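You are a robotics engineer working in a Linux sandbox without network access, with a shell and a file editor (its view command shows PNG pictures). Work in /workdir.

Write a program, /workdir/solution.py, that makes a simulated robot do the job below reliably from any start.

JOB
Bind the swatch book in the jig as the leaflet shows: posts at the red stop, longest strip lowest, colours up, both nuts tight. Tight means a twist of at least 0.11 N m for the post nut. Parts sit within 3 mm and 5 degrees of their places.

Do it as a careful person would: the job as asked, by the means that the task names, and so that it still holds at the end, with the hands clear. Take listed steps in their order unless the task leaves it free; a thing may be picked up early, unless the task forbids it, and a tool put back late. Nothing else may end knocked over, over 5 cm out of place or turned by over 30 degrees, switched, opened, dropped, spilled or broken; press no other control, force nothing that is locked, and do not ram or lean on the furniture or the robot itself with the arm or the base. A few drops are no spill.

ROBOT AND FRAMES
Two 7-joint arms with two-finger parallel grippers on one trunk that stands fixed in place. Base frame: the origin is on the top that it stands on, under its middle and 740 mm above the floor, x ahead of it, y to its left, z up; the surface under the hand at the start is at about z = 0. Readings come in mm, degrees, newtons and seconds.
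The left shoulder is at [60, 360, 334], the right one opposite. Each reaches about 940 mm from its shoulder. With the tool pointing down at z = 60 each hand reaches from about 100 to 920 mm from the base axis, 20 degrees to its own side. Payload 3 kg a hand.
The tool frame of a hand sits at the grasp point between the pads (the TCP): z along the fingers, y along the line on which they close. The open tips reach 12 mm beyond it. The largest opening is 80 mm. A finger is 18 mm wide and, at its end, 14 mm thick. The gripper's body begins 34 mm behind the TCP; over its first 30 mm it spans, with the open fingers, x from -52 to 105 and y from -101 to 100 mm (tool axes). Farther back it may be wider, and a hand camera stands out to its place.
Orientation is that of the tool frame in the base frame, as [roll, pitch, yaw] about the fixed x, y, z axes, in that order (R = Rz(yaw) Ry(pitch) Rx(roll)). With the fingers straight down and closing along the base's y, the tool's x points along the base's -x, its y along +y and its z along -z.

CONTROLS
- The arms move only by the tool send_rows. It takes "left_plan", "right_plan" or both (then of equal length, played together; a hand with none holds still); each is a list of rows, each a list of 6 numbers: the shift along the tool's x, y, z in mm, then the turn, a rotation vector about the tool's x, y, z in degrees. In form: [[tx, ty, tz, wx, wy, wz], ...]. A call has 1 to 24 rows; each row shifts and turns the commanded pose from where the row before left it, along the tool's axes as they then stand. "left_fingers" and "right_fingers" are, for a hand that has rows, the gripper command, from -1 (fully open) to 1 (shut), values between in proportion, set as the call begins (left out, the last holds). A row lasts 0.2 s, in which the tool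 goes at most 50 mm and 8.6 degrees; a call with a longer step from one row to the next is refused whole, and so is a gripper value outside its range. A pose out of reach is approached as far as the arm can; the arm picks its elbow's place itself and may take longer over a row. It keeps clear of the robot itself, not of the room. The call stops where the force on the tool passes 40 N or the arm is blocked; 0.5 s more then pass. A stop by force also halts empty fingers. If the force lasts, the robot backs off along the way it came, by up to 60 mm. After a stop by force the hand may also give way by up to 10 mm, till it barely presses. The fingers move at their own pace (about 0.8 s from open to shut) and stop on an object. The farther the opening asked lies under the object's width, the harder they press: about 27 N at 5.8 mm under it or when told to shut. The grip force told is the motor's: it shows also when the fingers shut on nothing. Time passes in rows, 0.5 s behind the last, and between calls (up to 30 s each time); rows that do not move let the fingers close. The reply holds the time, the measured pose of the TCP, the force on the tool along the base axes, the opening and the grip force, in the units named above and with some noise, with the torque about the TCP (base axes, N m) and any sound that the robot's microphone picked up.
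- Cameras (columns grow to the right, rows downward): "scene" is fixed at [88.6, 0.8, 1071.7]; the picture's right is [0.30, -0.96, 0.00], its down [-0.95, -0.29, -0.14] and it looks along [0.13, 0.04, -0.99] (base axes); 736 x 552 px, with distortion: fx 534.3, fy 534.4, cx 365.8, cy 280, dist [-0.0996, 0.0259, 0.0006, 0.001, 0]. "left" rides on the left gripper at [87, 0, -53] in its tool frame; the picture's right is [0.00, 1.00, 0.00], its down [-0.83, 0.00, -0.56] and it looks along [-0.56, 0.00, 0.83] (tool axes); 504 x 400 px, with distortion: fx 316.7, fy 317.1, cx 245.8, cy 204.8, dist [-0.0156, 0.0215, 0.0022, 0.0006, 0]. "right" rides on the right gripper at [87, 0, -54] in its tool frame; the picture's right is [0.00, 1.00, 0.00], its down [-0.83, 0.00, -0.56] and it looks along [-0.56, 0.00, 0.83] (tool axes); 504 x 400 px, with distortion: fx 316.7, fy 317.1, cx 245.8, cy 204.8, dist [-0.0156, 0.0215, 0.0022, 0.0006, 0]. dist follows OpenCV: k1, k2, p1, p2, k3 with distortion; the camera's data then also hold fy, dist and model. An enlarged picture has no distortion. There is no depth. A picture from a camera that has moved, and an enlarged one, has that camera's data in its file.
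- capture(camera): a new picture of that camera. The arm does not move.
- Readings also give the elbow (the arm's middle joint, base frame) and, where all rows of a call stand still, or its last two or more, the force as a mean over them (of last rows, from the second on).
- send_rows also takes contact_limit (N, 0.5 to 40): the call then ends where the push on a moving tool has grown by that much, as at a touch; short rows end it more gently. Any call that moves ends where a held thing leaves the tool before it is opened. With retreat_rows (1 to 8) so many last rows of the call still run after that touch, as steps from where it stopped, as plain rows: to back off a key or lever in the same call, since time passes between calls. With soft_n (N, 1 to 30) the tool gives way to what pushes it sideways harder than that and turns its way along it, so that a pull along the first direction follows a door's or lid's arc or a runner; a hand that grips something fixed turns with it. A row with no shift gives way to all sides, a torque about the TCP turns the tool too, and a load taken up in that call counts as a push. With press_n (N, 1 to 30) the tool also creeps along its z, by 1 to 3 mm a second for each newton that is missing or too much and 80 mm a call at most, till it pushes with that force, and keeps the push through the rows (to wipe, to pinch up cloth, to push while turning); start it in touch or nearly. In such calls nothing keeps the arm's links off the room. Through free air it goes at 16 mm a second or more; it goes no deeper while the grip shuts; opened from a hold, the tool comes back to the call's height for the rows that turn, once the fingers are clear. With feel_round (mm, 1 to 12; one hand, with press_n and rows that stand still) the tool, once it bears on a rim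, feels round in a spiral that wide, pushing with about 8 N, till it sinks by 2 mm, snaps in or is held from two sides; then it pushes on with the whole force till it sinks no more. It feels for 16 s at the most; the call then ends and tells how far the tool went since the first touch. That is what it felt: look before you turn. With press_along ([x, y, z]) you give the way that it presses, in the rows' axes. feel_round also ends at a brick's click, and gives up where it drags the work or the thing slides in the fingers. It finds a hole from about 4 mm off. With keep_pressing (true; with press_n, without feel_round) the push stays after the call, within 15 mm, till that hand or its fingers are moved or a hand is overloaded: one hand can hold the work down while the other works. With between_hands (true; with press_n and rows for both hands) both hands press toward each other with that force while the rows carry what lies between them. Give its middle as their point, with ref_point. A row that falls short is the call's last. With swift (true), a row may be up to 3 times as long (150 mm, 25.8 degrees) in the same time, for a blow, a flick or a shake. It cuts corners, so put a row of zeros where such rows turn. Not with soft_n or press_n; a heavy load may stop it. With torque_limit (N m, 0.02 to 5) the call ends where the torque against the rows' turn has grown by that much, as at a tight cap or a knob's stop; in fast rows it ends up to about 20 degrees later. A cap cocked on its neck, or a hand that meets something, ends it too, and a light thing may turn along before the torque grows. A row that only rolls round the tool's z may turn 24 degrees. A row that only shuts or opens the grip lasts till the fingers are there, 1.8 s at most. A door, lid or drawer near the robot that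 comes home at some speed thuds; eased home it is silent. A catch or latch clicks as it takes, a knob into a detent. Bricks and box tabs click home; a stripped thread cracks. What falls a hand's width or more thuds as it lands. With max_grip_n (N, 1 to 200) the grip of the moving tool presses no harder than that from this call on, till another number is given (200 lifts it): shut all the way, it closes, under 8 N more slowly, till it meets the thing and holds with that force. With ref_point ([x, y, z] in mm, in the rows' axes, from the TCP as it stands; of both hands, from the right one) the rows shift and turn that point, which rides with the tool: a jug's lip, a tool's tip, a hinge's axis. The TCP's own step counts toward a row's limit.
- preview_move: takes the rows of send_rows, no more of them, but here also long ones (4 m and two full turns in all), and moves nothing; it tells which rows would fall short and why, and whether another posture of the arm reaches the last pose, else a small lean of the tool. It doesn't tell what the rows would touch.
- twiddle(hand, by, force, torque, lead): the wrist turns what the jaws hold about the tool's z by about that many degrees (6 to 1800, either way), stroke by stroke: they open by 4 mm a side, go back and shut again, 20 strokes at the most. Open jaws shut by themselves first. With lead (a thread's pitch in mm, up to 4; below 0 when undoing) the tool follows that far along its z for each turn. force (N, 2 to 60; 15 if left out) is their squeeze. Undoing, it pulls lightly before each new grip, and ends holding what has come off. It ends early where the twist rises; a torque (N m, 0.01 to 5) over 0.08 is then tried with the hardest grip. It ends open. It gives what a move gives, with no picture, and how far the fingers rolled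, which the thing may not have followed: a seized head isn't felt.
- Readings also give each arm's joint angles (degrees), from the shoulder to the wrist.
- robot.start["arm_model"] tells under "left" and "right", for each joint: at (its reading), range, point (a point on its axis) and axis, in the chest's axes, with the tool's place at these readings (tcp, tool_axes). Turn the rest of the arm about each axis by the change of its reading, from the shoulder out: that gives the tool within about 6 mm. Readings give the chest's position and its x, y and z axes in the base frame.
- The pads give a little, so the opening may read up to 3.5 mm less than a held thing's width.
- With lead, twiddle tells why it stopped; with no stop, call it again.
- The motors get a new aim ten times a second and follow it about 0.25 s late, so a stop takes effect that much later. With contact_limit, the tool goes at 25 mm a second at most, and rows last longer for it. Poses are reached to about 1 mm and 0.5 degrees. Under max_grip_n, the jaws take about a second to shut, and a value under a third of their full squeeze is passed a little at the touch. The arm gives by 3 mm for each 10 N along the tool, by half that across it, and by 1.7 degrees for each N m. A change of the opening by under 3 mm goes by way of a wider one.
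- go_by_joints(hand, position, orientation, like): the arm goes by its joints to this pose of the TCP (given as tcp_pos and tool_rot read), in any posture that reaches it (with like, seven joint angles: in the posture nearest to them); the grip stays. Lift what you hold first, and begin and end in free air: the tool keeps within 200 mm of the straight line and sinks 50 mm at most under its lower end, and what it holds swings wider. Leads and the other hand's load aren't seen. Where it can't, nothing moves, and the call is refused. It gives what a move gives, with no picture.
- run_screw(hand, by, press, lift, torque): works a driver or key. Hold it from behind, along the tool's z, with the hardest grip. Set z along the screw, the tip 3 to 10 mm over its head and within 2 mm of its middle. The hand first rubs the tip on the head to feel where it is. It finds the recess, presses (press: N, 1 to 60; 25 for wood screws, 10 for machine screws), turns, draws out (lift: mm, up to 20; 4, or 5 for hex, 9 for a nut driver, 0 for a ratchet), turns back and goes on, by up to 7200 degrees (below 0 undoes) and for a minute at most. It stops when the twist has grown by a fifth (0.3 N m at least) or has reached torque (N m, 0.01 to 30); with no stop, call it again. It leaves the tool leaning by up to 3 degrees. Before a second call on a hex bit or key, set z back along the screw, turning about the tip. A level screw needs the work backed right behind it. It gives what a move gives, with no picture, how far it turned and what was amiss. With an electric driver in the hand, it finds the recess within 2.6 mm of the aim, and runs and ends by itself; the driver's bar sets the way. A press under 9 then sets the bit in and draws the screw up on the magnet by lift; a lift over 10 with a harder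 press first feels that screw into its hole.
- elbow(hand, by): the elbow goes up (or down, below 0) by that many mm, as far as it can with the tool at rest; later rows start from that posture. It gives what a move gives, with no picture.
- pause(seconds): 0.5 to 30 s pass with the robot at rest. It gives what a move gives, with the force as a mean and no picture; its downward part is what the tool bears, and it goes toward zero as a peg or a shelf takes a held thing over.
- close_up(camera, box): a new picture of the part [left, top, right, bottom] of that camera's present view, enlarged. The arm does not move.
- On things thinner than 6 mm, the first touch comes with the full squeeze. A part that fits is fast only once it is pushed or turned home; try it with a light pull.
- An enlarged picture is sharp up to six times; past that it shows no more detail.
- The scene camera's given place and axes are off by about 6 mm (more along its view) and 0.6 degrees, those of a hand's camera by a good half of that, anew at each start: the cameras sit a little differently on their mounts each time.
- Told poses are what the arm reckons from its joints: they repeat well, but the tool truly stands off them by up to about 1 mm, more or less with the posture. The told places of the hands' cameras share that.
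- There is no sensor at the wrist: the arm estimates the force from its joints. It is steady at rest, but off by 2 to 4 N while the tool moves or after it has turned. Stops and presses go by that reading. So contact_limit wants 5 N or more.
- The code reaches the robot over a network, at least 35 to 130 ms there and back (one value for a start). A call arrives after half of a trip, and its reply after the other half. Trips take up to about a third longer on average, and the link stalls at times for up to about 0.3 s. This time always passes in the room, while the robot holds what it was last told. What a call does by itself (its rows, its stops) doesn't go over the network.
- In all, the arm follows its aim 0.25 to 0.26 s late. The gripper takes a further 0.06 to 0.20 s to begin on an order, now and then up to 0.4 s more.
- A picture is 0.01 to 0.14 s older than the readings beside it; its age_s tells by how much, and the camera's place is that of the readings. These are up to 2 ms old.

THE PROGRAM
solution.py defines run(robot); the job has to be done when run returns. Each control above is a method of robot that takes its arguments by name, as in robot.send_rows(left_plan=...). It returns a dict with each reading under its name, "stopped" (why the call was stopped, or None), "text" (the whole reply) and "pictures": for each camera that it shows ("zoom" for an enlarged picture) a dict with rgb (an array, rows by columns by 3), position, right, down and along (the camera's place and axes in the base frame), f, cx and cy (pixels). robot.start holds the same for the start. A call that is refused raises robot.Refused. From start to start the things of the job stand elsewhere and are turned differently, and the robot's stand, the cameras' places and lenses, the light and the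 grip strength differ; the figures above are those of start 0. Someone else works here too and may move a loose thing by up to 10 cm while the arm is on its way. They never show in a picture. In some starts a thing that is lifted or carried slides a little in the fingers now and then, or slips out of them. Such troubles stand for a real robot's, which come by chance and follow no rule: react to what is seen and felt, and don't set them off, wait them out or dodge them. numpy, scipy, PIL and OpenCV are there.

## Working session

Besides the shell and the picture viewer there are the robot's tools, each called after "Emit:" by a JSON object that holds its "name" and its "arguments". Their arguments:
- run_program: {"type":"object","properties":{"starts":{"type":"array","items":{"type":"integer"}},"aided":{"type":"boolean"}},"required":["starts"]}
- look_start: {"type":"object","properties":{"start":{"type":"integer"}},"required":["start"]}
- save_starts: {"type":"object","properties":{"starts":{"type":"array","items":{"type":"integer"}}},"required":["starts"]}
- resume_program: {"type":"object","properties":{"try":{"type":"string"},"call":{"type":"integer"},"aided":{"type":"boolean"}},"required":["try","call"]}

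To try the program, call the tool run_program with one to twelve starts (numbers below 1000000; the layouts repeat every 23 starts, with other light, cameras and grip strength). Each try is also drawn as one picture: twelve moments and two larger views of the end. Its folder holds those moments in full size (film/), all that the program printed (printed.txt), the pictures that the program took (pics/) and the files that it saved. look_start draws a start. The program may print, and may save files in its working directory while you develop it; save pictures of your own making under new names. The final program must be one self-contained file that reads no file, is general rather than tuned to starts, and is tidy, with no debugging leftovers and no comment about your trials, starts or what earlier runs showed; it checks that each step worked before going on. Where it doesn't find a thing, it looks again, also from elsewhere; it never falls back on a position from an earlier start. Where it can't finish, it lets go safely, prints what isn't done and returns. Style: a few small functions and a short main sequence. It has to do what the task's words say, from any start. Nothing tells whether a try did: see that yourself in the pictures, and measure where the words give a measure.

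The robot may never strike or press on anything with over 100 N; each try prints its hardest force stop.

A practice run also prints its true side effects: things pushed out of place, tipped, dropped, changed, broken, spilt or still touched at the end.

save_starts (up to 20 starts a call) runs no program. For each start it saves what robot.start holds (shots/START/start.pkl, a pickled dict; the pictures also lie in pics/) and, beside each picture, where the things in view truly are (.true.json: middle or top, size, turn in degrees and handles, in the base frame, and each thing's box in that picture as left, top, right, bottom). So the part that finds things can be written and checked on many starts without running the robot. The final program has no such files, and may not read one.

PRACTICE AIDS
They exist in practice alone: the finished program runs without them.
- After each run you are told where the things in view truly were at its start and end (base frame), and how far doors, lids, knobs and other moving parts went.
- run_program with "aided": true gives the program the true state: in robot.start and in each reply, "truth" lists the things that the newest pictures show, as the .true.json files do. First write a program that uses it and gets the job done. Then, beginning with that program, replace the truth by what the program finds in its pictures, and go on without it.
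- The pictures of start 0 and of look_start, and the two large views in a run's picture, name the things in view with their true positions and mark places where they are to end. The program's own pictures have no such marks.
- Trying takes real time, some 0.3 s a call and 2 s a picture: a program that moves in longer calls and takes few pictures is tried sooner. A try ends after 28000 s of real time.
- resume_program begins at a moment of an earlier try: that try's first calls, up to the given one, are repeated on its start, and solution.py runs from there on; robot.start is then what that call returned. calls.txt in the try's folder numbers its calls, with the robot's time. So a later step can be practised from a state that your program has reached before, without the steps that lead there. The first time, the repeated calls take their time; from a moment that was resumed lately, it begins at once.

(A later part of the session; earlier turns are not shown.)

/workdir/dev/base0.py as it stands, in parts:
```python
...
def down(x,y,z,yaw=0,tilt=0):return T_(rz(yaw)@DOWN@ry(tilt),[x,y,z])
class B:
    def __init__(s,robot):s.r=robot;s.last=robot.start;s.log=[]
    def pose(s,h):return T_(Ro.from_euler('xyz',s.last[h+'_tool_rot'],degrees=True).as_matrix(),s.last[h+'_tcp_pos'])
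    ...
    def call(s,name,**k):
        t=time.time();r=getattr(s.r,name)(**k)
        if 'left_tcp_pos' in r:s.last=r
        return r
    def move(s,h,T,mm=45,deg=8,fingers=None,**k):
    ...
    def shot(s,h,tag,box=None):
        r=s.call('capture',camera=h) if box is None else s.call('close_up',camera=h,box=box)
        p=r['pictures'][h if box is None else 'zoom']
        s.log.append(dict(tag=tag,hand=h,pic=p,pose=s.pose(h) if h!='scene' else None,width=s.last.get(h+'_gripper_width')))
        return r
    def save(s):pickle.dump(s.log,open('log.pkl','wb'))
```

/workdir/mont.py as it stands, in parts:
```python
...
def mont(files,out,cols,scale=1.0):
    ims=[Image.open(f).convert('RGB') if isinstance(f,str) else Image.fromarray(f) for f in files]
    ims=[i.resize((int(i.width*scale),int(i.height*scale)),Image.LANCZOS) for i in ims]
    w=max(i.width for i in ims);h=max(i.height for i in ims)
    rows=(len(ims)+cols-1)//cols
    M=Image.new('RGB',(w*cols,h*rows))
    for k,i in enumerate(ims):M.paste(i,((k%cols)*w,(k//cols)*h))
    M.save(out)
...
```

View /tmp/a.png

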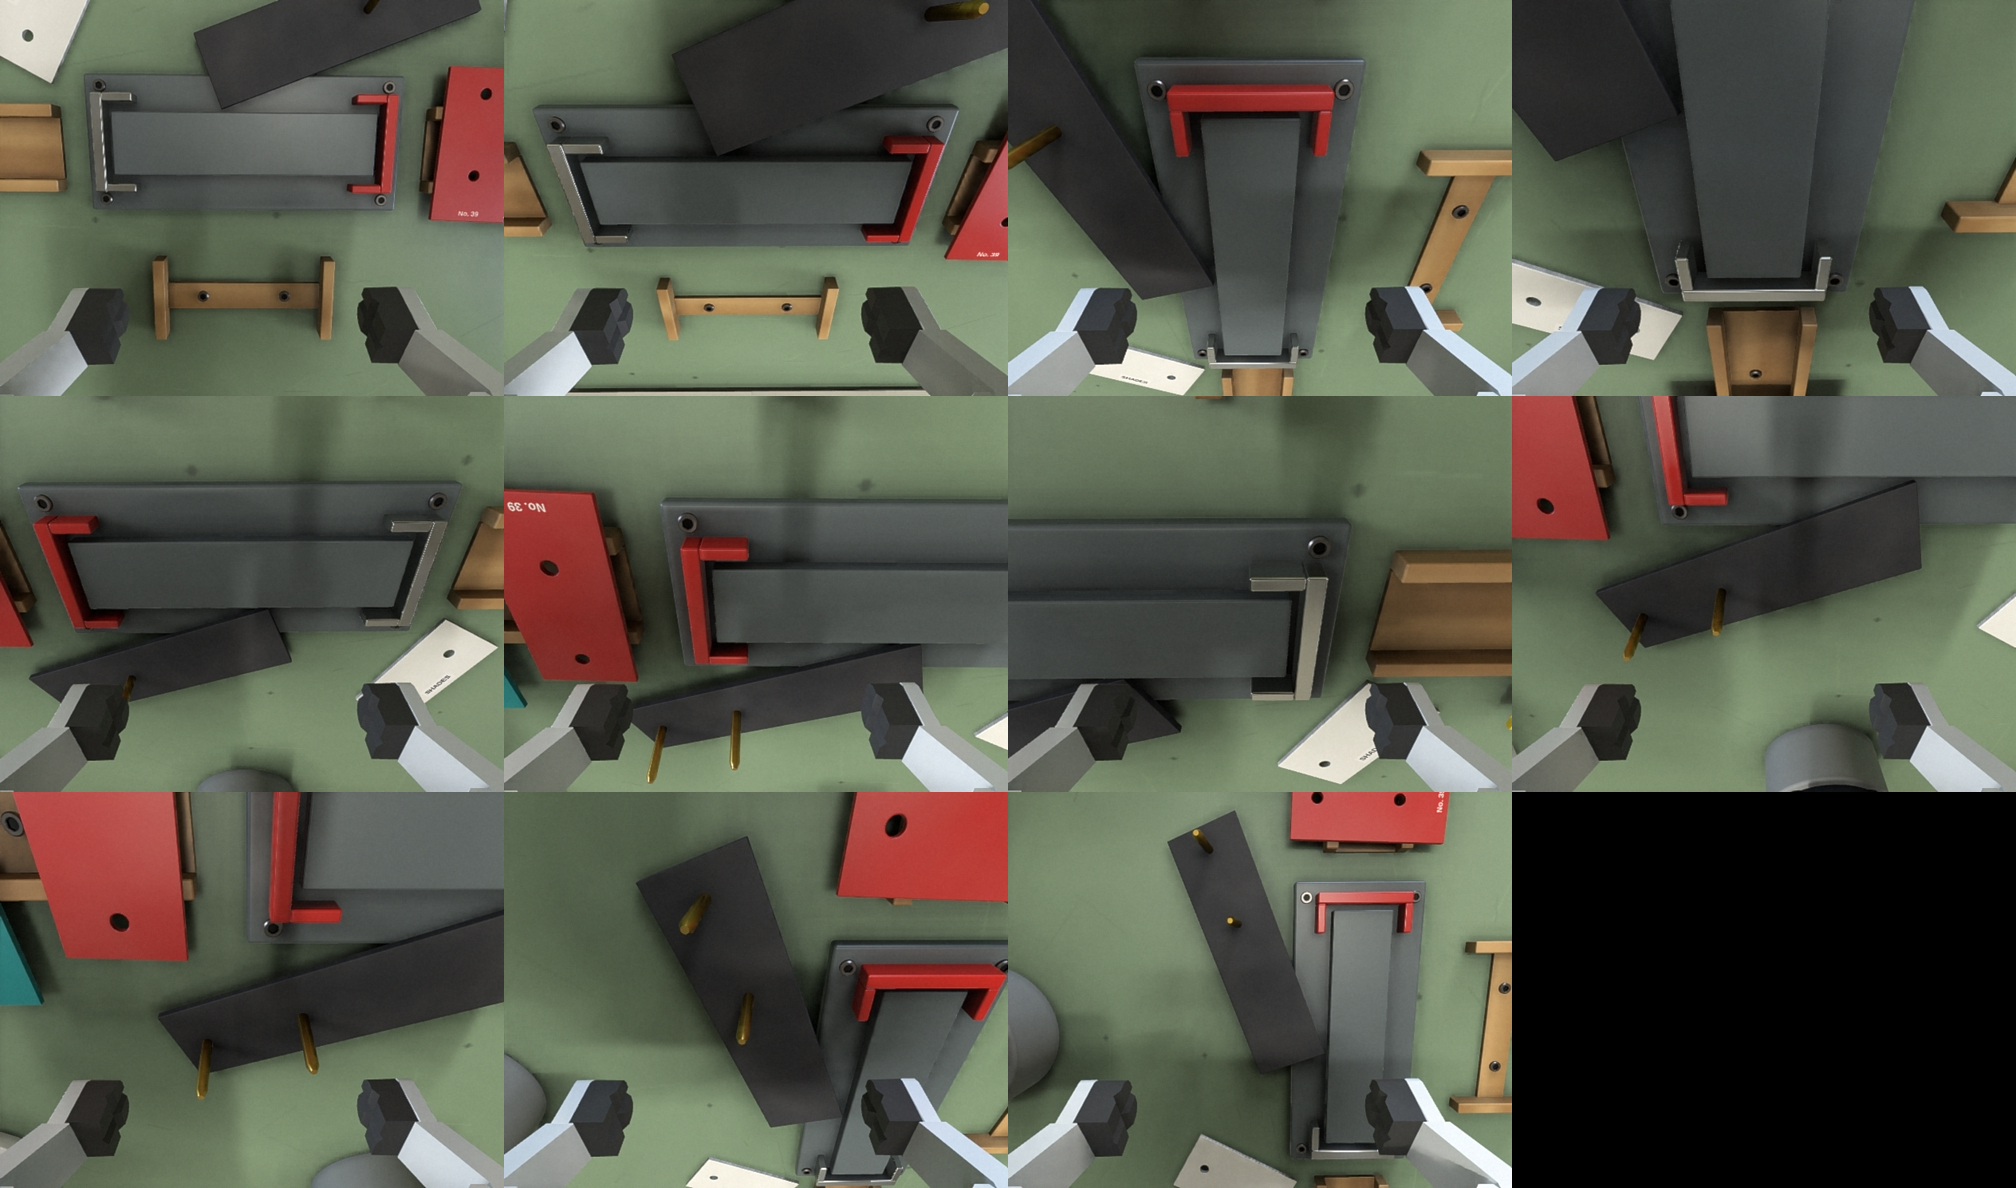

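```bash
cd /workdir; cat > dev/geo.py <<'E'
import pickle,numpy as np,cv2
from scipy.spatial.transform import Rotation as Ro
from scipy.optimize import least_squares
from scipy import ndimage as ndi
np.set_printoptions(precision=2,suppress=True,linewidth=200)
def X(v):
    T=np.eye(4);T[:3,:3]=Ro.from_rotvec(v[3:6],degrees=True).as_matrix();T[:3,3]=v[:3];return T
def V(T):return np.r_[T[:3,3],Ro.from_matrix(T[:3,:3]).as_rotvec(degrees=True)]
inv=np.linalg.inv
M0=np.eye(4);M0[:3,:3]=Ro.from_euler('xyz',[-34.22,0,90],degrees=True).as_matrix();M0[:3,3]=[86.65,0,-54.4]
def ap(T,P):return np.asarray(P,float)@T[:3,:3].T+T[:3,3]
def proj(p,C,P):
    Q=ap(inv(C),P);return Q[...,:2]/Q[...,2:]*p['f']+[p['cx'],p['cy']]
def seg(a,b,n,m=0.08):
    t=np.linspace(m,1-m,n)[:,None];a=np.array(a,float);b=np.array(b,float)
    return np.c_[a+t*(b-a),np.tile((b-a)/np.linalg.norm(b-a),(n,1))]
def circ(c,r,n):
    t=np.arange(n)*2*np.pi/n
    return np.c_[c[0]+r*np.cos(t),c[1]+r*np.sin(t),np.full(n,c[2]),-np.sin(t),np.cos(t),0*t]
def edges(p,C,E,rng,thr=3):
    uv=proj(p,C,E[:,:3]);t=proj(p,C,E[:,:3]+.01*E[:,3:6])-uv;t/=np.linalg.norm(t,axis=1)[:,None];n=np.c_[t[:,1],-t[:,0]]
    s=np.arange(-rng-1,rng+1.01,.25)
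    g=(uv[:,None]+s[None,:,None]*n[:,None]).astype(np.float32)
    im=p.setdefault('sm',cv2.GaussianBlur(p['rgb'].astype(np.float32),(0,0),.7))
    pr=cv2.remap(im,g[...,0],g[...,1],cv2.INTER_CUBIC,borderMode=cv2.BORDER_REPLICATE)
    d=np.linalg.norm(ndi.gaussian_filter1d(pr,2,axis=1,order=1),axis=2)*4
    k=d[:,4:-4].argmax(1)+4;i=np.arange(len(k))
    a,b,c=d[i,k-1],d[i,k],d[i,k+1];o=s[k]+.25*np.clip((a-c)/(2*(a-2*b+c)-1e-9),-1,1)
    h,w=im.shape[:2]
    ok=(b>thr)&(b>=a)&(b>=c)&(uv[:,0]>3)&(uv[:,0]<w-4)&(uv[:,1]>3)&(uv[:,1]<h-4)
    return uv+o[:,None]*n,n,ok
def draw(p,C,P,s=2,col=(0,255,255),im=None):
    if im is None:im=cv2.resize(p['rgb'],None,fx=s,fy=s,interpolation=cv2.INTER_CUBIC)
    for u in proj(p,C,P):cv2.circle(im,tuple(np.round(((u+.5)*s-.5)*16).astype(int).tolist()),10,col,-1,cv2.LINE_AA,4)
    return im
E
cat > dev/cal.py <<'E'
from geo import *
L=pickle.load(open('../runs/005_start0/log.pkl','rb'))
Y=[L[i] for i in (5,6,7,8,9,10,16)]
def strip(q,Ln=121):
    a=Ln/2+q[3];w=25+q[3]
    c=[(-a,-w,0),(a,-w,0),(a,w,0),(-a,w,0)]
    hole=lambda x:circ((-Ln/2+x,0,0),q[2],16)*[1,1,1,-1,-1,1]
    return np.vstack([seg(c[i],c[(i+1)%4],20) for i in range(4)]+[hole(q[0]),hole(q[1])])
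def W(T,E):return np.c_[ap(T,E[:,:3]),E[:,3:]@T[:3,:3].T]
x=np.r_[np.zeros(6),270,-225,15,0,0,0,15,67,3.5,0,np.zeros(3*len(Y))]
for rng in (14,10,6,4,3,2,2):
    obs=[]
    for j,l in enumerate(Y):
        C=l['pose']@M0@X(x[:6]);C[:3,3]+=x[16+3*j:19+3*j];E=W(X(x[6:12]),strip(x[12:16]))
        u,n,ok=edges(l['pic'],C,E,rng)
        out=np.cross(E[:,3:],[0,0,1]);ok&=((C[:3,3]-E[:,:3])*out).sum(1)<0
        obs.append((u,n,ok))
    def res(x):
        P=ap(X(x[6:12]),strip(x[12:16])[:,:3]);r=[]
        for j,(l,(u,n,ok)) in enumerate(zip(Y,obs)):
            C=l['pose']@M0@X(x[:6]);C[:3,3]+=x[16+3*j:19+3*j]
            r.append(((proj(l['pic'],C,P)-u)*n).sum(1)[ok])
        return np.r_[np.concatenate(r),x[16:]*(20 if rng>4 else 2),x[:6]*.1,x[15]*(20 if rng>4 else 0)]
    s=least_squares(res,x,loss='soft_l1',f_scale=rng/6);x=s.x
    print(rng,x[:16],np.median(abs(s.fun)))
print(x[16:].reshape(-1,3));print(V(M0@X(x[:6])))
np.save('mount0.npy',M0@X(x[:6]))
import sys;sys.path.insert(0,'..');from mont import mont
mont([draw(l['pic'],l['pose']@M0@X(x[:6]),ap(X(x[6:12]),strip(x[12:16])[:,:3]),1) for l in Y[:6]],'/tmp/a.png',3)
E
cd dev; python3 cal.py
```

```text
14 [   3.58    2.15   -3.05    0.12   -0.74    1.    269.58 -224.41   14.88   -0.82    0.13   -1.2    15.12   67.74    2.38    0.06] 0.2820870145839191
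10 [   2.04    1.25   -2.57   -0.08   -0.2     0.72  269.65 -224.64   14.47   -0.27    0.2    -0.73   15.61   67.79    3.28    0.03] 0.15909607329488099
6 [   0.01    1.09   -2.26   -0.09    0.54   -0.34  269.67 -224.78   14.21    0.06    0.18    0.55   15.83   67.85    3.47    0.04] 0.10310958012140722
4 [   0.89    1.79   -2.8     0.06    0.22    0.09  269.53 -224.79   14.58    0.05    0.03    0.04   15.93   68.      3.39    0.14] 0.04921532877780984
3 [   0.9     1.8    -2.81    0.06    0.22    0.08  269.53 -224.78   14.59    0.05    0.03    0.05   15.92   68.      3.39    0.14] 0.050601048931306306
2 [   0.89    1.82   -2.84    0.06    0.23    0.08  269.52 -224.79   14.63    0.05    0.02    0.04   15.94   68.      3.39    0.13] 0.053335851427760844
2 [   0.92    1.81   -2.84    0.06    0.22    0.08  269.53 -224.79   14.62    0.05    0.03    0.04   15.93   68.      3.39    0.14] 0.0510456352115376
[[ 0.16 -0.02  0.06]
 [-0.24  0.07  0.08]
 [ 0.09  0.   -0.02]
 [-0.02  0.04  0.04]
 [-0.03 -0.03 -0.09]
 [-0.01 -0.07 -0.09]
 [ 0.    0.    0.  ]]
[ 86.75   0.92 -57.76 -26.94 -26.57  87.1 ]
```

View /tmp/a.png

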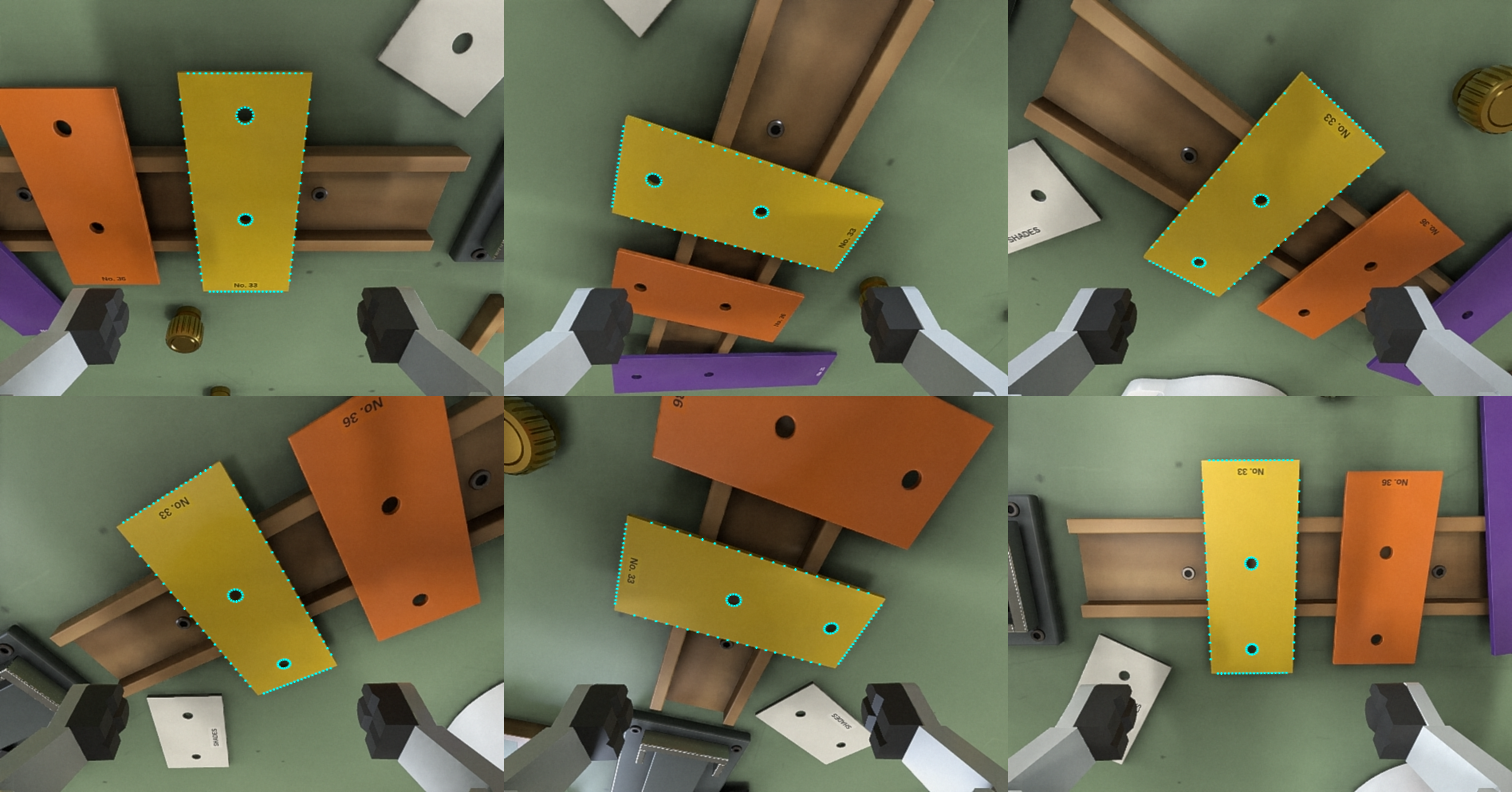

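```bash
cd /workdir/dev; cat > tri.py <<'E'
from geo import *
L=pickle.load(open('../runs/005_start0/log.pkl','rb'));M=np.load('mount0.npy')
def ray(i,u,v,tool=False):
    p=L[i]['pic'];C=M if tool else L[i]['pose']@M;d=C[:3,:3]@[(u-p['cx'])/p['f'],(v-p['cy'])/p['f'],1];return C[:3,3],d/np.linalg.norm(d)
def tri(name,*o):
    A=0;b=0
    for i,u,v in o:
        c,d=ray(i,u%504,v%396);N=np.eye(3)-np.outer(d,d);A=A+N;b=b+N@c
    print(name,np.linalg.solve(A,b))
if __name__=='__main__':
  tri('base',(16,404,78),(17,958,108),(18,1136,62))
  tri('bed',(16,376,114),(17,899,162),(18,1202,119))
  tri('bed2',(16,112,112),(17,582,162),(19,1707,278))
  tri('armtip outer',(16,354,96),(18,1175,157),(23,1727,502))
  tri('arm tip2 outer',(16,348,193),(18,1327,156),(21,749,549))
  tri('grey arm',(16,136,191),(19,1831,258),(22,1251,578))
  tri('grey corner',(16,94,192),(19,1826,300),(22,1328,578))
  tri('tip1',(25,686,929),(26,1197,833),(23,1628,658))
  tri('tip2',(25,743,1039),(26,1230,920),(23,1717,632))
  # fingers: intersect with planes
  for i,off,sg in((3,1008,-1),(4,1512,1)):
    pts={-1:dict(padcorner_near=(1249,211),padcorner_far=(1309,346),tip=(1333,42),g1=(1273,106),farmost=(1369,150)),1:dict(padcorner_near=(1752,207),padcorner_far=(1696,342),tip=(1666,41),farmost=(1636,148))}[sg]
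    for k,(u,v) in pts.items():
        c,d=ray(i,u-off,v,True);print(sg,k,c+d*(sg*39.95-c[1])/d[1])
E
python3 tri.py
```

```text
base [225.67 104.47   6.96]
bed [250.5   83.11  12.98]
bed2 [249.97 -82.99  16.38]
armtip outer [238.84  69.74  17.43]
arm tip2 outer [300.51  69.47  18.09]
grey arm [300.1  -70.29  18.22]
grey corner [300.8  -95.9   19.05]
tip1 [164.82 125.91  39.07]
tip2 [183.08  77.71  40.02]
-1 padcorner_near [  8.22 -39.95  -5.08]
-1 padcorner_far [ -9.38 -39.95  -4.99]
-1 tip [  6.44 -39.95  11.47]
-1 g1 [ 11.17 -39.95   1.47]
-1 farmost [ -7.58 -39.95  11.47]
1 padcorner_near [ 9.12 39.95 -5.6 ]
1 padcorner_far [-8.07 39.95 -5.64]
1 tip [ 6.4  39.95 11.4 ]
1 farmost [-6.73 39.95 10.84]
```

```bash
cd /workdir/dev; cat > jig.py <<'E'
from geo import *
import sys;sys.path.insert(0,'..');from mont import mont
L=pickle.load(open('../runs/005_start0/log.pkl','rb'));M=np.load('mount0.npy')
Y=[L[i] for i in (16,17,18,19,20,21,22,23,24,25,26)]
def poly(c,z,step=4):return np.vstack([seg((*c[i],z),(*c[(i+1)%len(c)],z),max(2,int(np.hypot(*np.subtract(c[i],c[(i+1)%len(c)]))/step)),.2) for i in range(len(c))])
def rect(a,w,z,step=6):return poly([(-a,-w),(a,-w),(a,w),(-a,w)],z,step)
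def U(yo,yi,ya,wo,wi,z):return poly([(yo,-wo),(yo,wo),(ya,wo),(ya,wi),(yi,wi),(yi,-wi),(ya,-wi),(ya,-wo)],z,2)
def model(q):return np.vstack([rect(*q[0:3]),rect(*q[3:6]),U(*q[6:12]),U(*q[12:18])*[-1,-1,1,-1,-1,1]])
def W(T,E):return np.c_[ap(T,E[:,:3]),E[:,3:]@T[:3,:3].T]
P_=lambda x:X([x[0],x[1],0,0,0,x[2]])
x=np.r_[269.6,0,90,105,45,6,84,20,13,95,89,70,30.5,26.5,18.5,95,89,70,30.5,26.5,18.5,np.zeros(3*len(Y))];x0=x.copy()
for rng in (4,4,3,3,2,2):
    obs=[]
    for j,l in enumerate(Y):
        C=l['pose']@M;C[:3,3]+=x[21+3*j:24+3*j];E=W(P_(x),model(x[3:21]))
        u,n,ok=edges(l['pic'],C,E,rng)
        out=np.cross(E[:,3:],[0,0,1]);ok&=((C[:3,3]-E[:,:3])*out).sum(1)<0
        obs.append((u,n,ok))
    def res(x):
        P=ap(P_(x),model(x[3:21])[:,:3]);r=[]
        for j,(l,(u,n,ok)) in enumerate(zip(Y,obs)):
            C=l['pose']@M;C[:3,3]+=x[21+3*j:24+3*j]
            r.append(((proj(l['pic'],C,P)-u)*n).sum(1)[ok])
        return np.r_[np.concatenate(r),x[21:]*2,(x-x0)*.05]
    s=least_squares(res,x,loss='cauchy',f_scale=rng/6);x=s.x
    print(rng,x[:21],np.median(abs(s.fun)))
print(x[21:].reshape(-1,3))
mont([draw(l['pic'],l['pose']@M,ap(P_(x),model(x[3:21])[:,:3]),2) for l in (Y[2],Y[5],Y[6],Y[9])],'/tmp/a.png',2,.9)
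E
python3 jig.py
```

```text
Traceback (most recent call last):
  File "/workdir/dev/jig.py", line 25, in <module>
    s=least_squares(res,x,loss='cauchy',f_scale=rng/6);x=s.x
  File "/workdir/dev/jig.py", line 23, in res
    r.append(((proj(l['pic'],C,P)-u)*n).sum(1)[ok])
               ~~~~~~~~~~~~~~~~~~^~
ValueError: operands could not be broadcast together with shapes (947,2) (372,2) 
```

View /tmp/a.png

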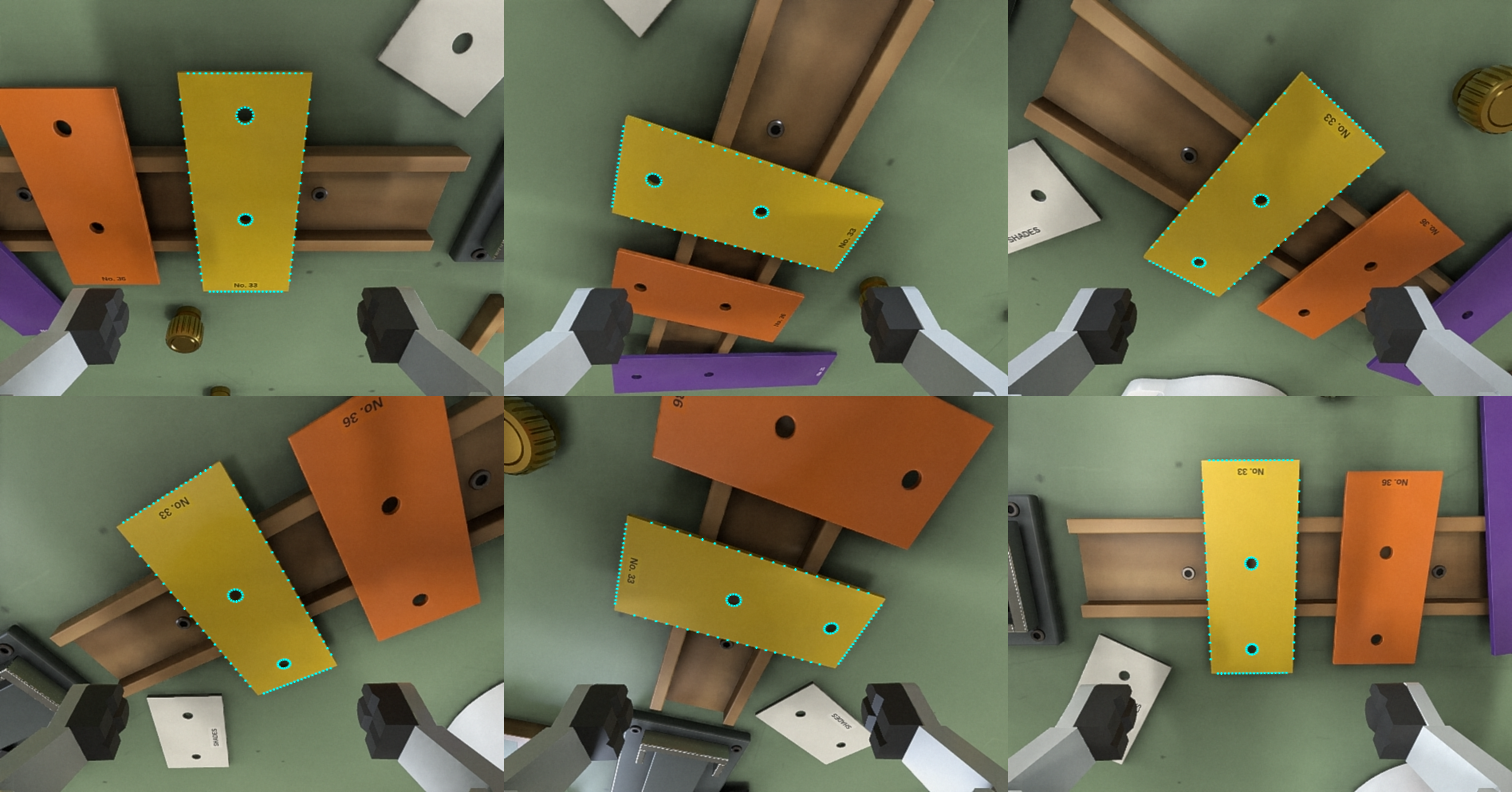

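```bash
cd /workdir/dev; sed -i 's|max(2,int(np.hypot(\*np.subtract(c\[i\],c\[(i+1)%len(c)\]))/step))|(20 if step==6 else 8)|' jig.py; python3 jig.py 2>&1 | tail -20
```

```text
4 [269.56   0.53  90.04 104.65  44.8    6.4   84.77  19.72  15.48  95.91  88.69  70.06  30.85  26.01  18.92  95.73  88.19  70.35  30.67  26.02  18.87] 0.24540399380356265
4 [269.58   0.69  90.03 104.6   44.77   6.46  84.74  19.68  15.68  95.84  88.38  69.76  30.85  25.92  18.97  95.76  89.21  70.35  30.67  26.01  18.96] 0.2477293028988645
3 [269.6    0.58  90.03 104.84  45.13   6.08  84.72  19.78  15.61  95.87  88.63  69.99  30.96  25.84  18.88  95.67  89.07  70.32  30.68  25.98  19.  ] 0.21323665675764975
3 [269.61   0.57  90.03 104.85  45.15   6.02  84.72  19.76  15.62  95.88  88.62  69.99  30.96  25.85  18.87  95.67  88.97  70.32  30.68  25.98  19.  ] 0.221473323689259
2 [269.62   0.53  90.04 104.83  45.08   6.29  84.75  19.82  15.59  95.89  88.66  70.05  30.96  25.81  18.94  95.67  88.96  70.36  30.68  25.93  19.02] 0.1718601933739408
2 [269.62   0.53  90.03 104.81  45.01   6.4   84.76  19.82  15.58  95.89  88.64  70.04  30.96  25.8   18.94  95.68  89.01  70.37  30.68  25.93  19.02] 0.17077127990812116
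[[ 0.54  0.17  0.11]
 [-0.01 -0.04 -0.12]
 [ 0.25 -0.   -0.  ]
 [ 0.13 -0.11 -0.18]
 [-0.06  0.1  -0.05]
 [ 0.08 -0.01  0.12]
 [-0.02  0.66 -0.17]
 [-0.19  0.22  0.02]
 [-0.31 -0.49 -0.02]
 [-0.02 -0.43  0.43]
 [-0.02 -0.7   0.16]]
```

View /tmp/a.png

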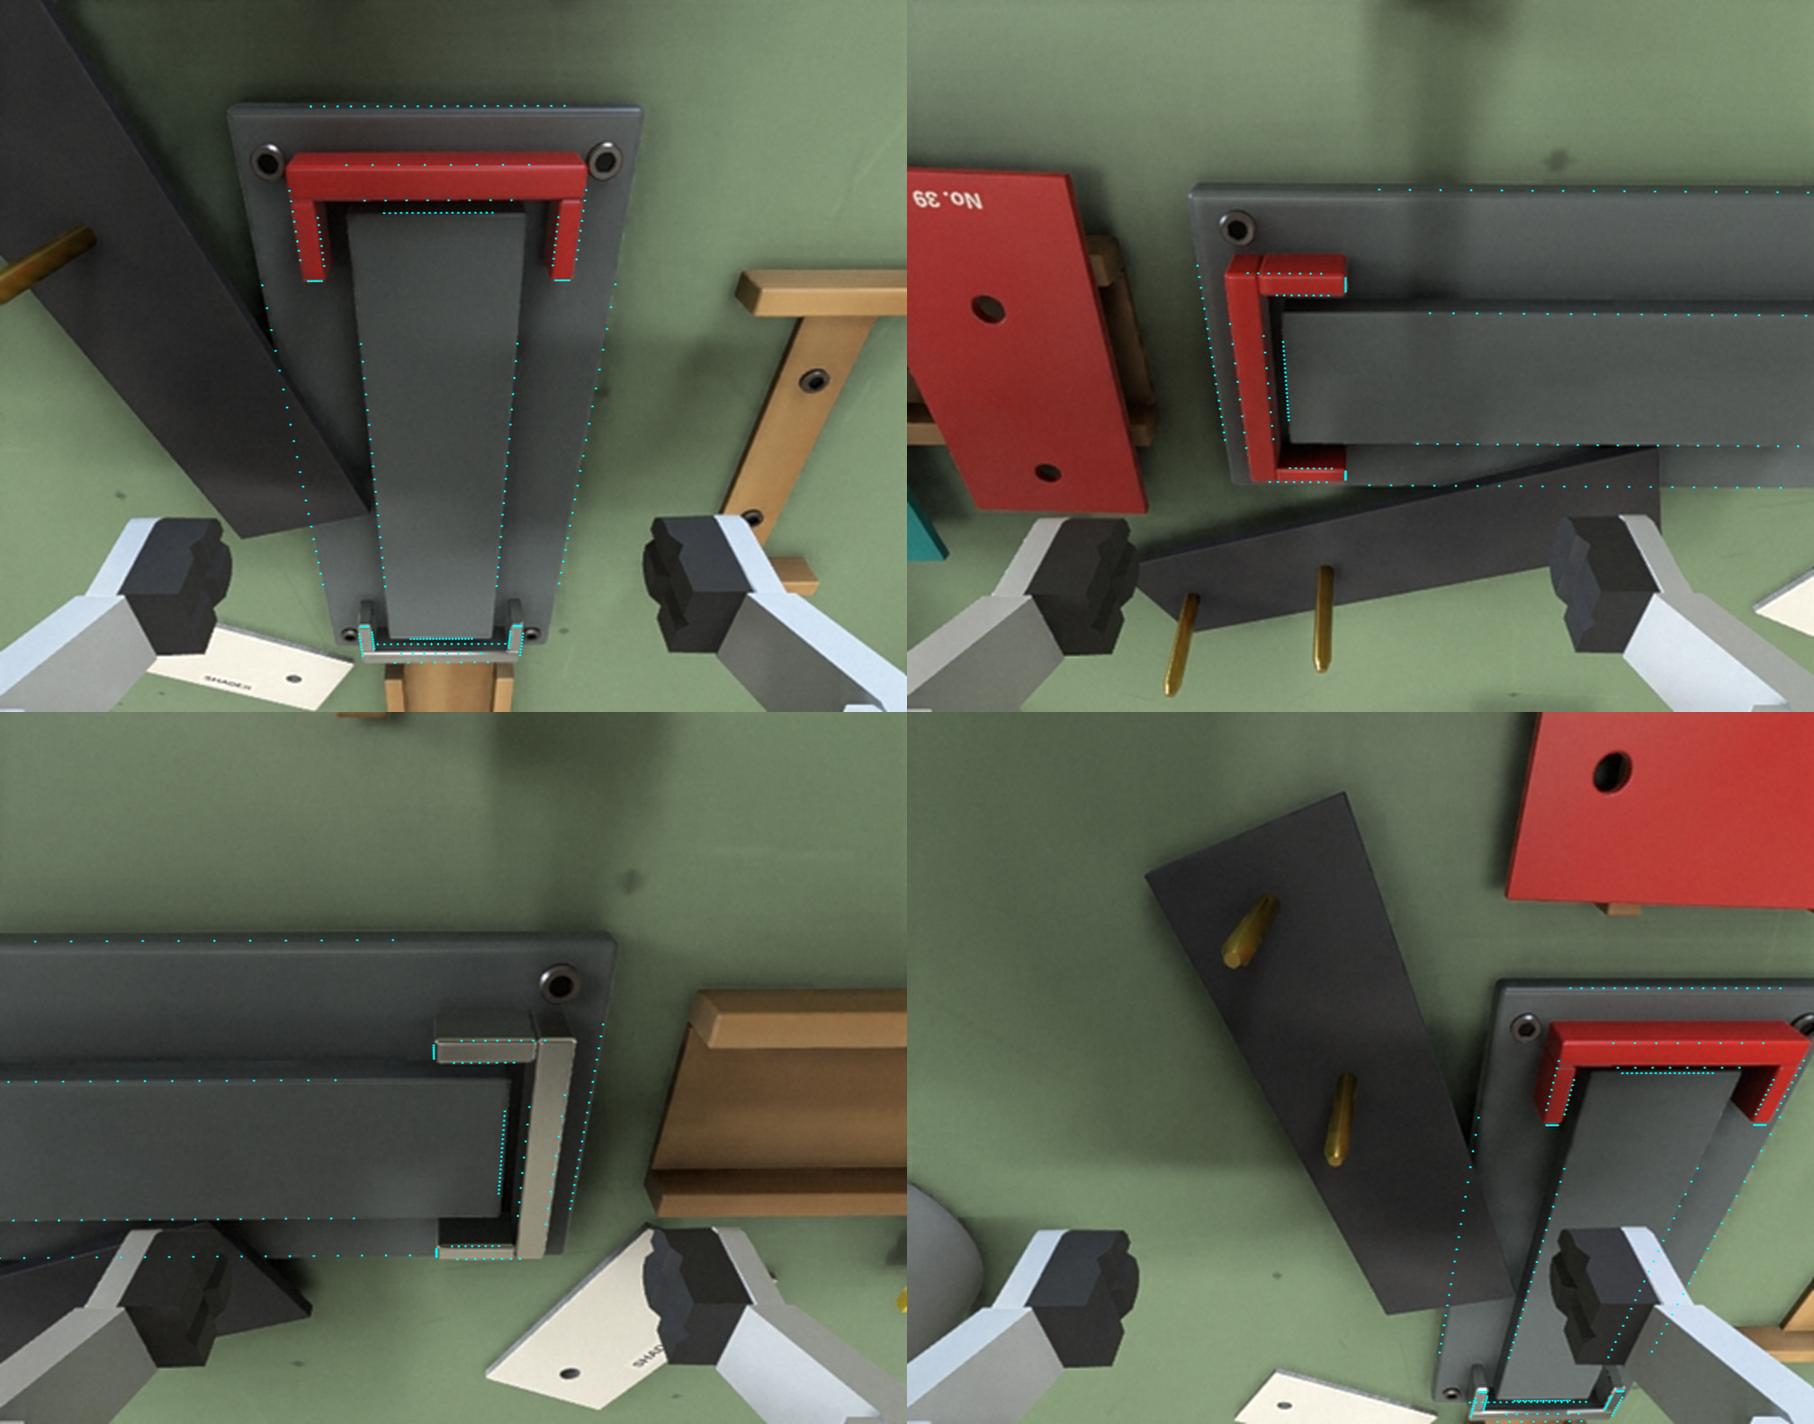

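```bash
cd /workdir/dev; cat > fin.py <<'E'
from geo import *
from tri import ray,L
import sys;sys.path.insert(0,'..');from mont import mont
for nm,i,u,v,x in (('o1',1,129,198,9),('o2',1,2,292,10),('i1',1,268,303,-9),('i2',1,192,388,-10),('s1',1,222,68,8.7),('s2',1,146,196,8.7),('o1',2,817-504,193,9),('o2',2,1006-504,328,10),('i1',2,682-504,301,-9),('i2',2,766-504,392,-10),('s1',2,733-504,70,8.7),('s2',2,802-504,191,8.7)):
    c,d=ray(i,u,v,True);print(nm,c+d*(x-c[0])/d[0])
Y=[L[i] for i in (5,6,7,8,9,10)];F=[L[i] for i in (1,2,3,4)]
def strip(q,Ln=121):
    a=Ln/2+q;w=25+q
    c=[(-a,-w,0),(a,-w,0),(a,w,0),(-a,w,0)]
    hole=lambda x:circ((-Ln/2+x,0,0),3.5-q,16)*[1,1,1,-1,-1,1]
    return np.vstack([seg(c[i],c[(i+1)%4],20) for i in range(4)]+[hole(16),hole(68)])
def W(T,E):return np.c_[ap(T,E[:,:3]),E[:,3:]@T[:3,:3].T]
def segs(q):
    hw,zb,zt,yo,yo2,o1,o2,i1,i2,xf=q
    return [((6.4,1,zt),(6.4,9,zt)),((hw,yo,-4),(hw,yo2,7)),((-hw,0,zb+.5),(-hw,0,0)),((-hw,1,zb),(-hw,9,zb)),((hw,1,zb),(hw,9,zb)),((9,o1,-7),(9,o2,-17)),((-9,i1,-7),(-9,i2,-17)),((-xf,0,10.5),(-xf+1.5,0,11.5))]
def fing(q):
    E=np.vstack([seg(a,b,12,0) for a,b in segs(q)[:7]]);E[:,1]+=39.95
    return np.vstack([E,E*[1,-1,1,1,-1,1]])
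x=np.r_[V(inv(M0)@np.load('mount0.npy')),269.53,-224.79,14.62,0,0,0,.13, 8.7,-5.3,11.4,14,14,16,21,11,15,7.3,np.zeros(3*len(Y))];x0=x.copy()
for rng in (25,16,10,6,4,3,3):
    obs=[];M=M0@X(x[:6])
    for j,l in enumerate(Y):
        C=l['pose']@M;C[:3,3]+=x[23+3*j:26+3*j];E=W(X(x[6:12]),strip(x[12]))
        u,n,ok=edges(l['pic'],C,E,2)
        out=np.cross(E[:,3:],[0,0,1]);ok&=((C[:3,3]-E[:,:3])*out).sum(1)<0
        obs.append((u,n,ok))
    fo=[edges(l['pic'],M,fing(x[13:23]),rng,1.5) for l in F]
    def res(x):
        P=ap(X(x[6:12]),strip(x[12])[:,:3]);r=[];M=M0@X(x[:6])
        for j,(l,(u,n,ok)) in enumerate(zip(Y,obs)):
            C=l['pose']@M;C[:3,3]+=x[23+3*j:26+3*j]
            r.append(((proj(l['pic'],C,P)-u)*n).sum(1)[ok])
        for l,(u,n,ok) in zip(F,fo):r.append(((proj(l['pic'],M,fing(x[13:23])[:,:3])-u)*n).sum(1)[ok]/3)
        return np.r_[np.concatenate(r),x[23:]*2,(x-x0)*.02,(x[8]-15)*1]
    s=least_squares(res,x,loss='cauchy',f_scale=rng/12);x=s.x
print(x[:23],np.median(abs(s.fun)),V(M));print(x[23:].reshape(-1,3));print(np.array(segs(x[13:23])).reshape(-1,6))
for l,(u,n,ok) in zip(F,fo):print(np.nanmedian(np.where(ok,((proj(l['pic'],M,fing(x[13:23])[:,:3])-u)*n).sum(1),np.nan).reshape(-1,12),axis=1))
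np.save('mount1.npy',M)
mont([draw(l['pic'],M,fing(x[13:23])[:,:3],1) for l in F[:2]],'/tmp/a.png',2)
E
python3 -W ignore fin.py 2>&1 | tail -42
```

```text
o1 [  9.   -55.03  -6.02]
o2 [ 10.   -60.07 -15.12]
i1 [ -9.   -47.81  -5.78]
i2 [-10.   -52.12 -13.32]
s1 [  8.7  -53.63   8.97]
s2 [  8.7  -53.82  -5.62]
o1 [ 9.   55.49 -5.82]
o2 [ 10.    63.49 -18.39]
i1 [-9.   48.21 -5.86]
i2 [-10.   53.1 -14. ]
s1 [ 8.7  54.42  8.46]
s2 [ 8.7  54.44 -5.42]
[   0.73    1.97   -3.06    0.07    0.26    0.13  269.57 -224.78   14.94    0.04    0.02    0.      0.12    8.81   -5.67   11.47   14.17   14.1    16.02   22.91    8.42   13.53    7.3 ] 0.05155418982705967 [ 86.74   0.73 -58.03 -26.98 -26.52  87.14]
[[ 0.33  0.07  0.03]
 [-0.11  0.04  0.07]
 [ 0.15 -0.07  0.02]
 [-0.06  0.01  0.03]
 [-0.06  0.01 -0.1 ]
 [ 0.08 -0.12 -0.09]]
[[  6.4    1.    11.47   6.4    9.    11.47]
 [  8.81  14.17  -4.     8.81  14.1    7.  ]
 [ -8.81   0.    -5.17  -8.81   0.     0.  ]
 [ -8.81   1.    -5.67  -8.81   9.    -5.67]
 [  8.81   1.    -5.67   8.81   9.    -5.67]
 [  9.    16.02  -7.     9.    22.91 -17.  ]
 [ -9.     8.42  -7.    -9.    13.53 -17.  ]
 [ -7.3    0.    10.5   -5.8    0.    11.5 ]]
[  nan   nan   nan   nan   nan   nan   nan  0.37 -0.02 -0.09  0.07  0.1  -0.2   0.01]
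[ 0.39 -0.18 -0.05 -0.1  -0.17 -0.1  -0.06   nan   nan   nan   nan   nan   nan   nan]
[  nan   nan   nan   nan   nan   nan   nan  0.32  0.07  0.07 -0.06  0.03   nan  0.06]
[ 0.51  0.13 -0.01 -0.11 -0.11 -0.2  -0.03   nan   nan   nan   nan   nan   nan   nan]
```

View /tmp/a.png

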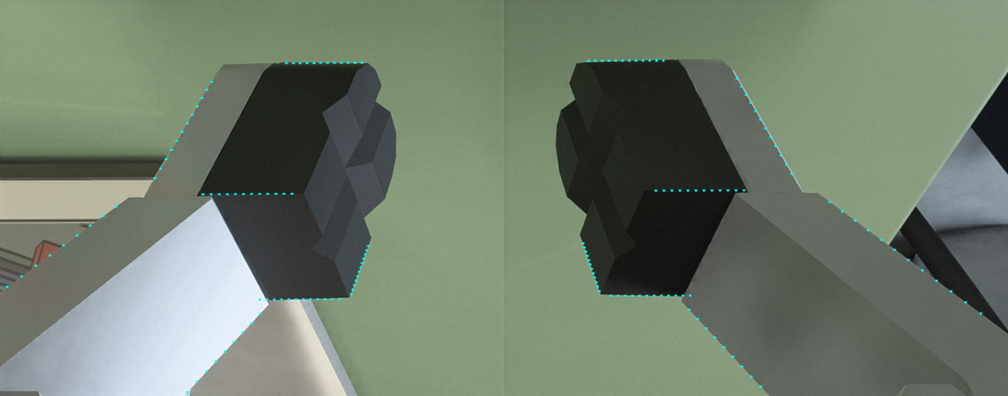

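```bash
cd /workdir; sed -i "s/^        print('move'.*/        if s.verbose:print('move',h,T[:3,3],'err',P[:3,3]-T[:3,3],r['stopped'],r[h+'_joint angles'])/; s/s.log=\[\]/s.log=[];s.verbose=False/" dev/base0.py; cat dev/base0.py > solution.py; cat >> solution.py <<'E'
def run(robot):
    b=B(robot);out=[]
    for h in('left','right'):
        T=b.pose(h);T[2,3]=400;b.move(h,T)
    def go(h,x,y):
        T=down(x,y,400,0,27);sg=1 if h=='right' else -1
        az=np.degrees(np.arctan2(y+sg*360,x-60))
        r=b.call('go_by_joints',hand=h,position=T[:3,3].tolist(),orientation=Ro.from_matrix(T[:3,:3]).as_euler('xyz',degrees=True).tolist(),like=[sg*az,-20,0,130,0,80,sg*az])
        out.append((h,r[h+'_tcp_pos'],r[h+'_joint angles'],r['stopped'],r['t']))
        b.shot(h,'s',[0,0,504,400])
    go('left',340,640);go('right',340,20);go('right',340,-290);go('left',340,330)
    for h in('left','right'):b.shot(h,'f',[0,270,160,400]);b.shot(h,'f',[344,270,504,400])
    b.save();open('o.txt','w').write('\n'.join(map(str,out)))
E
```

```text
(no output)
```

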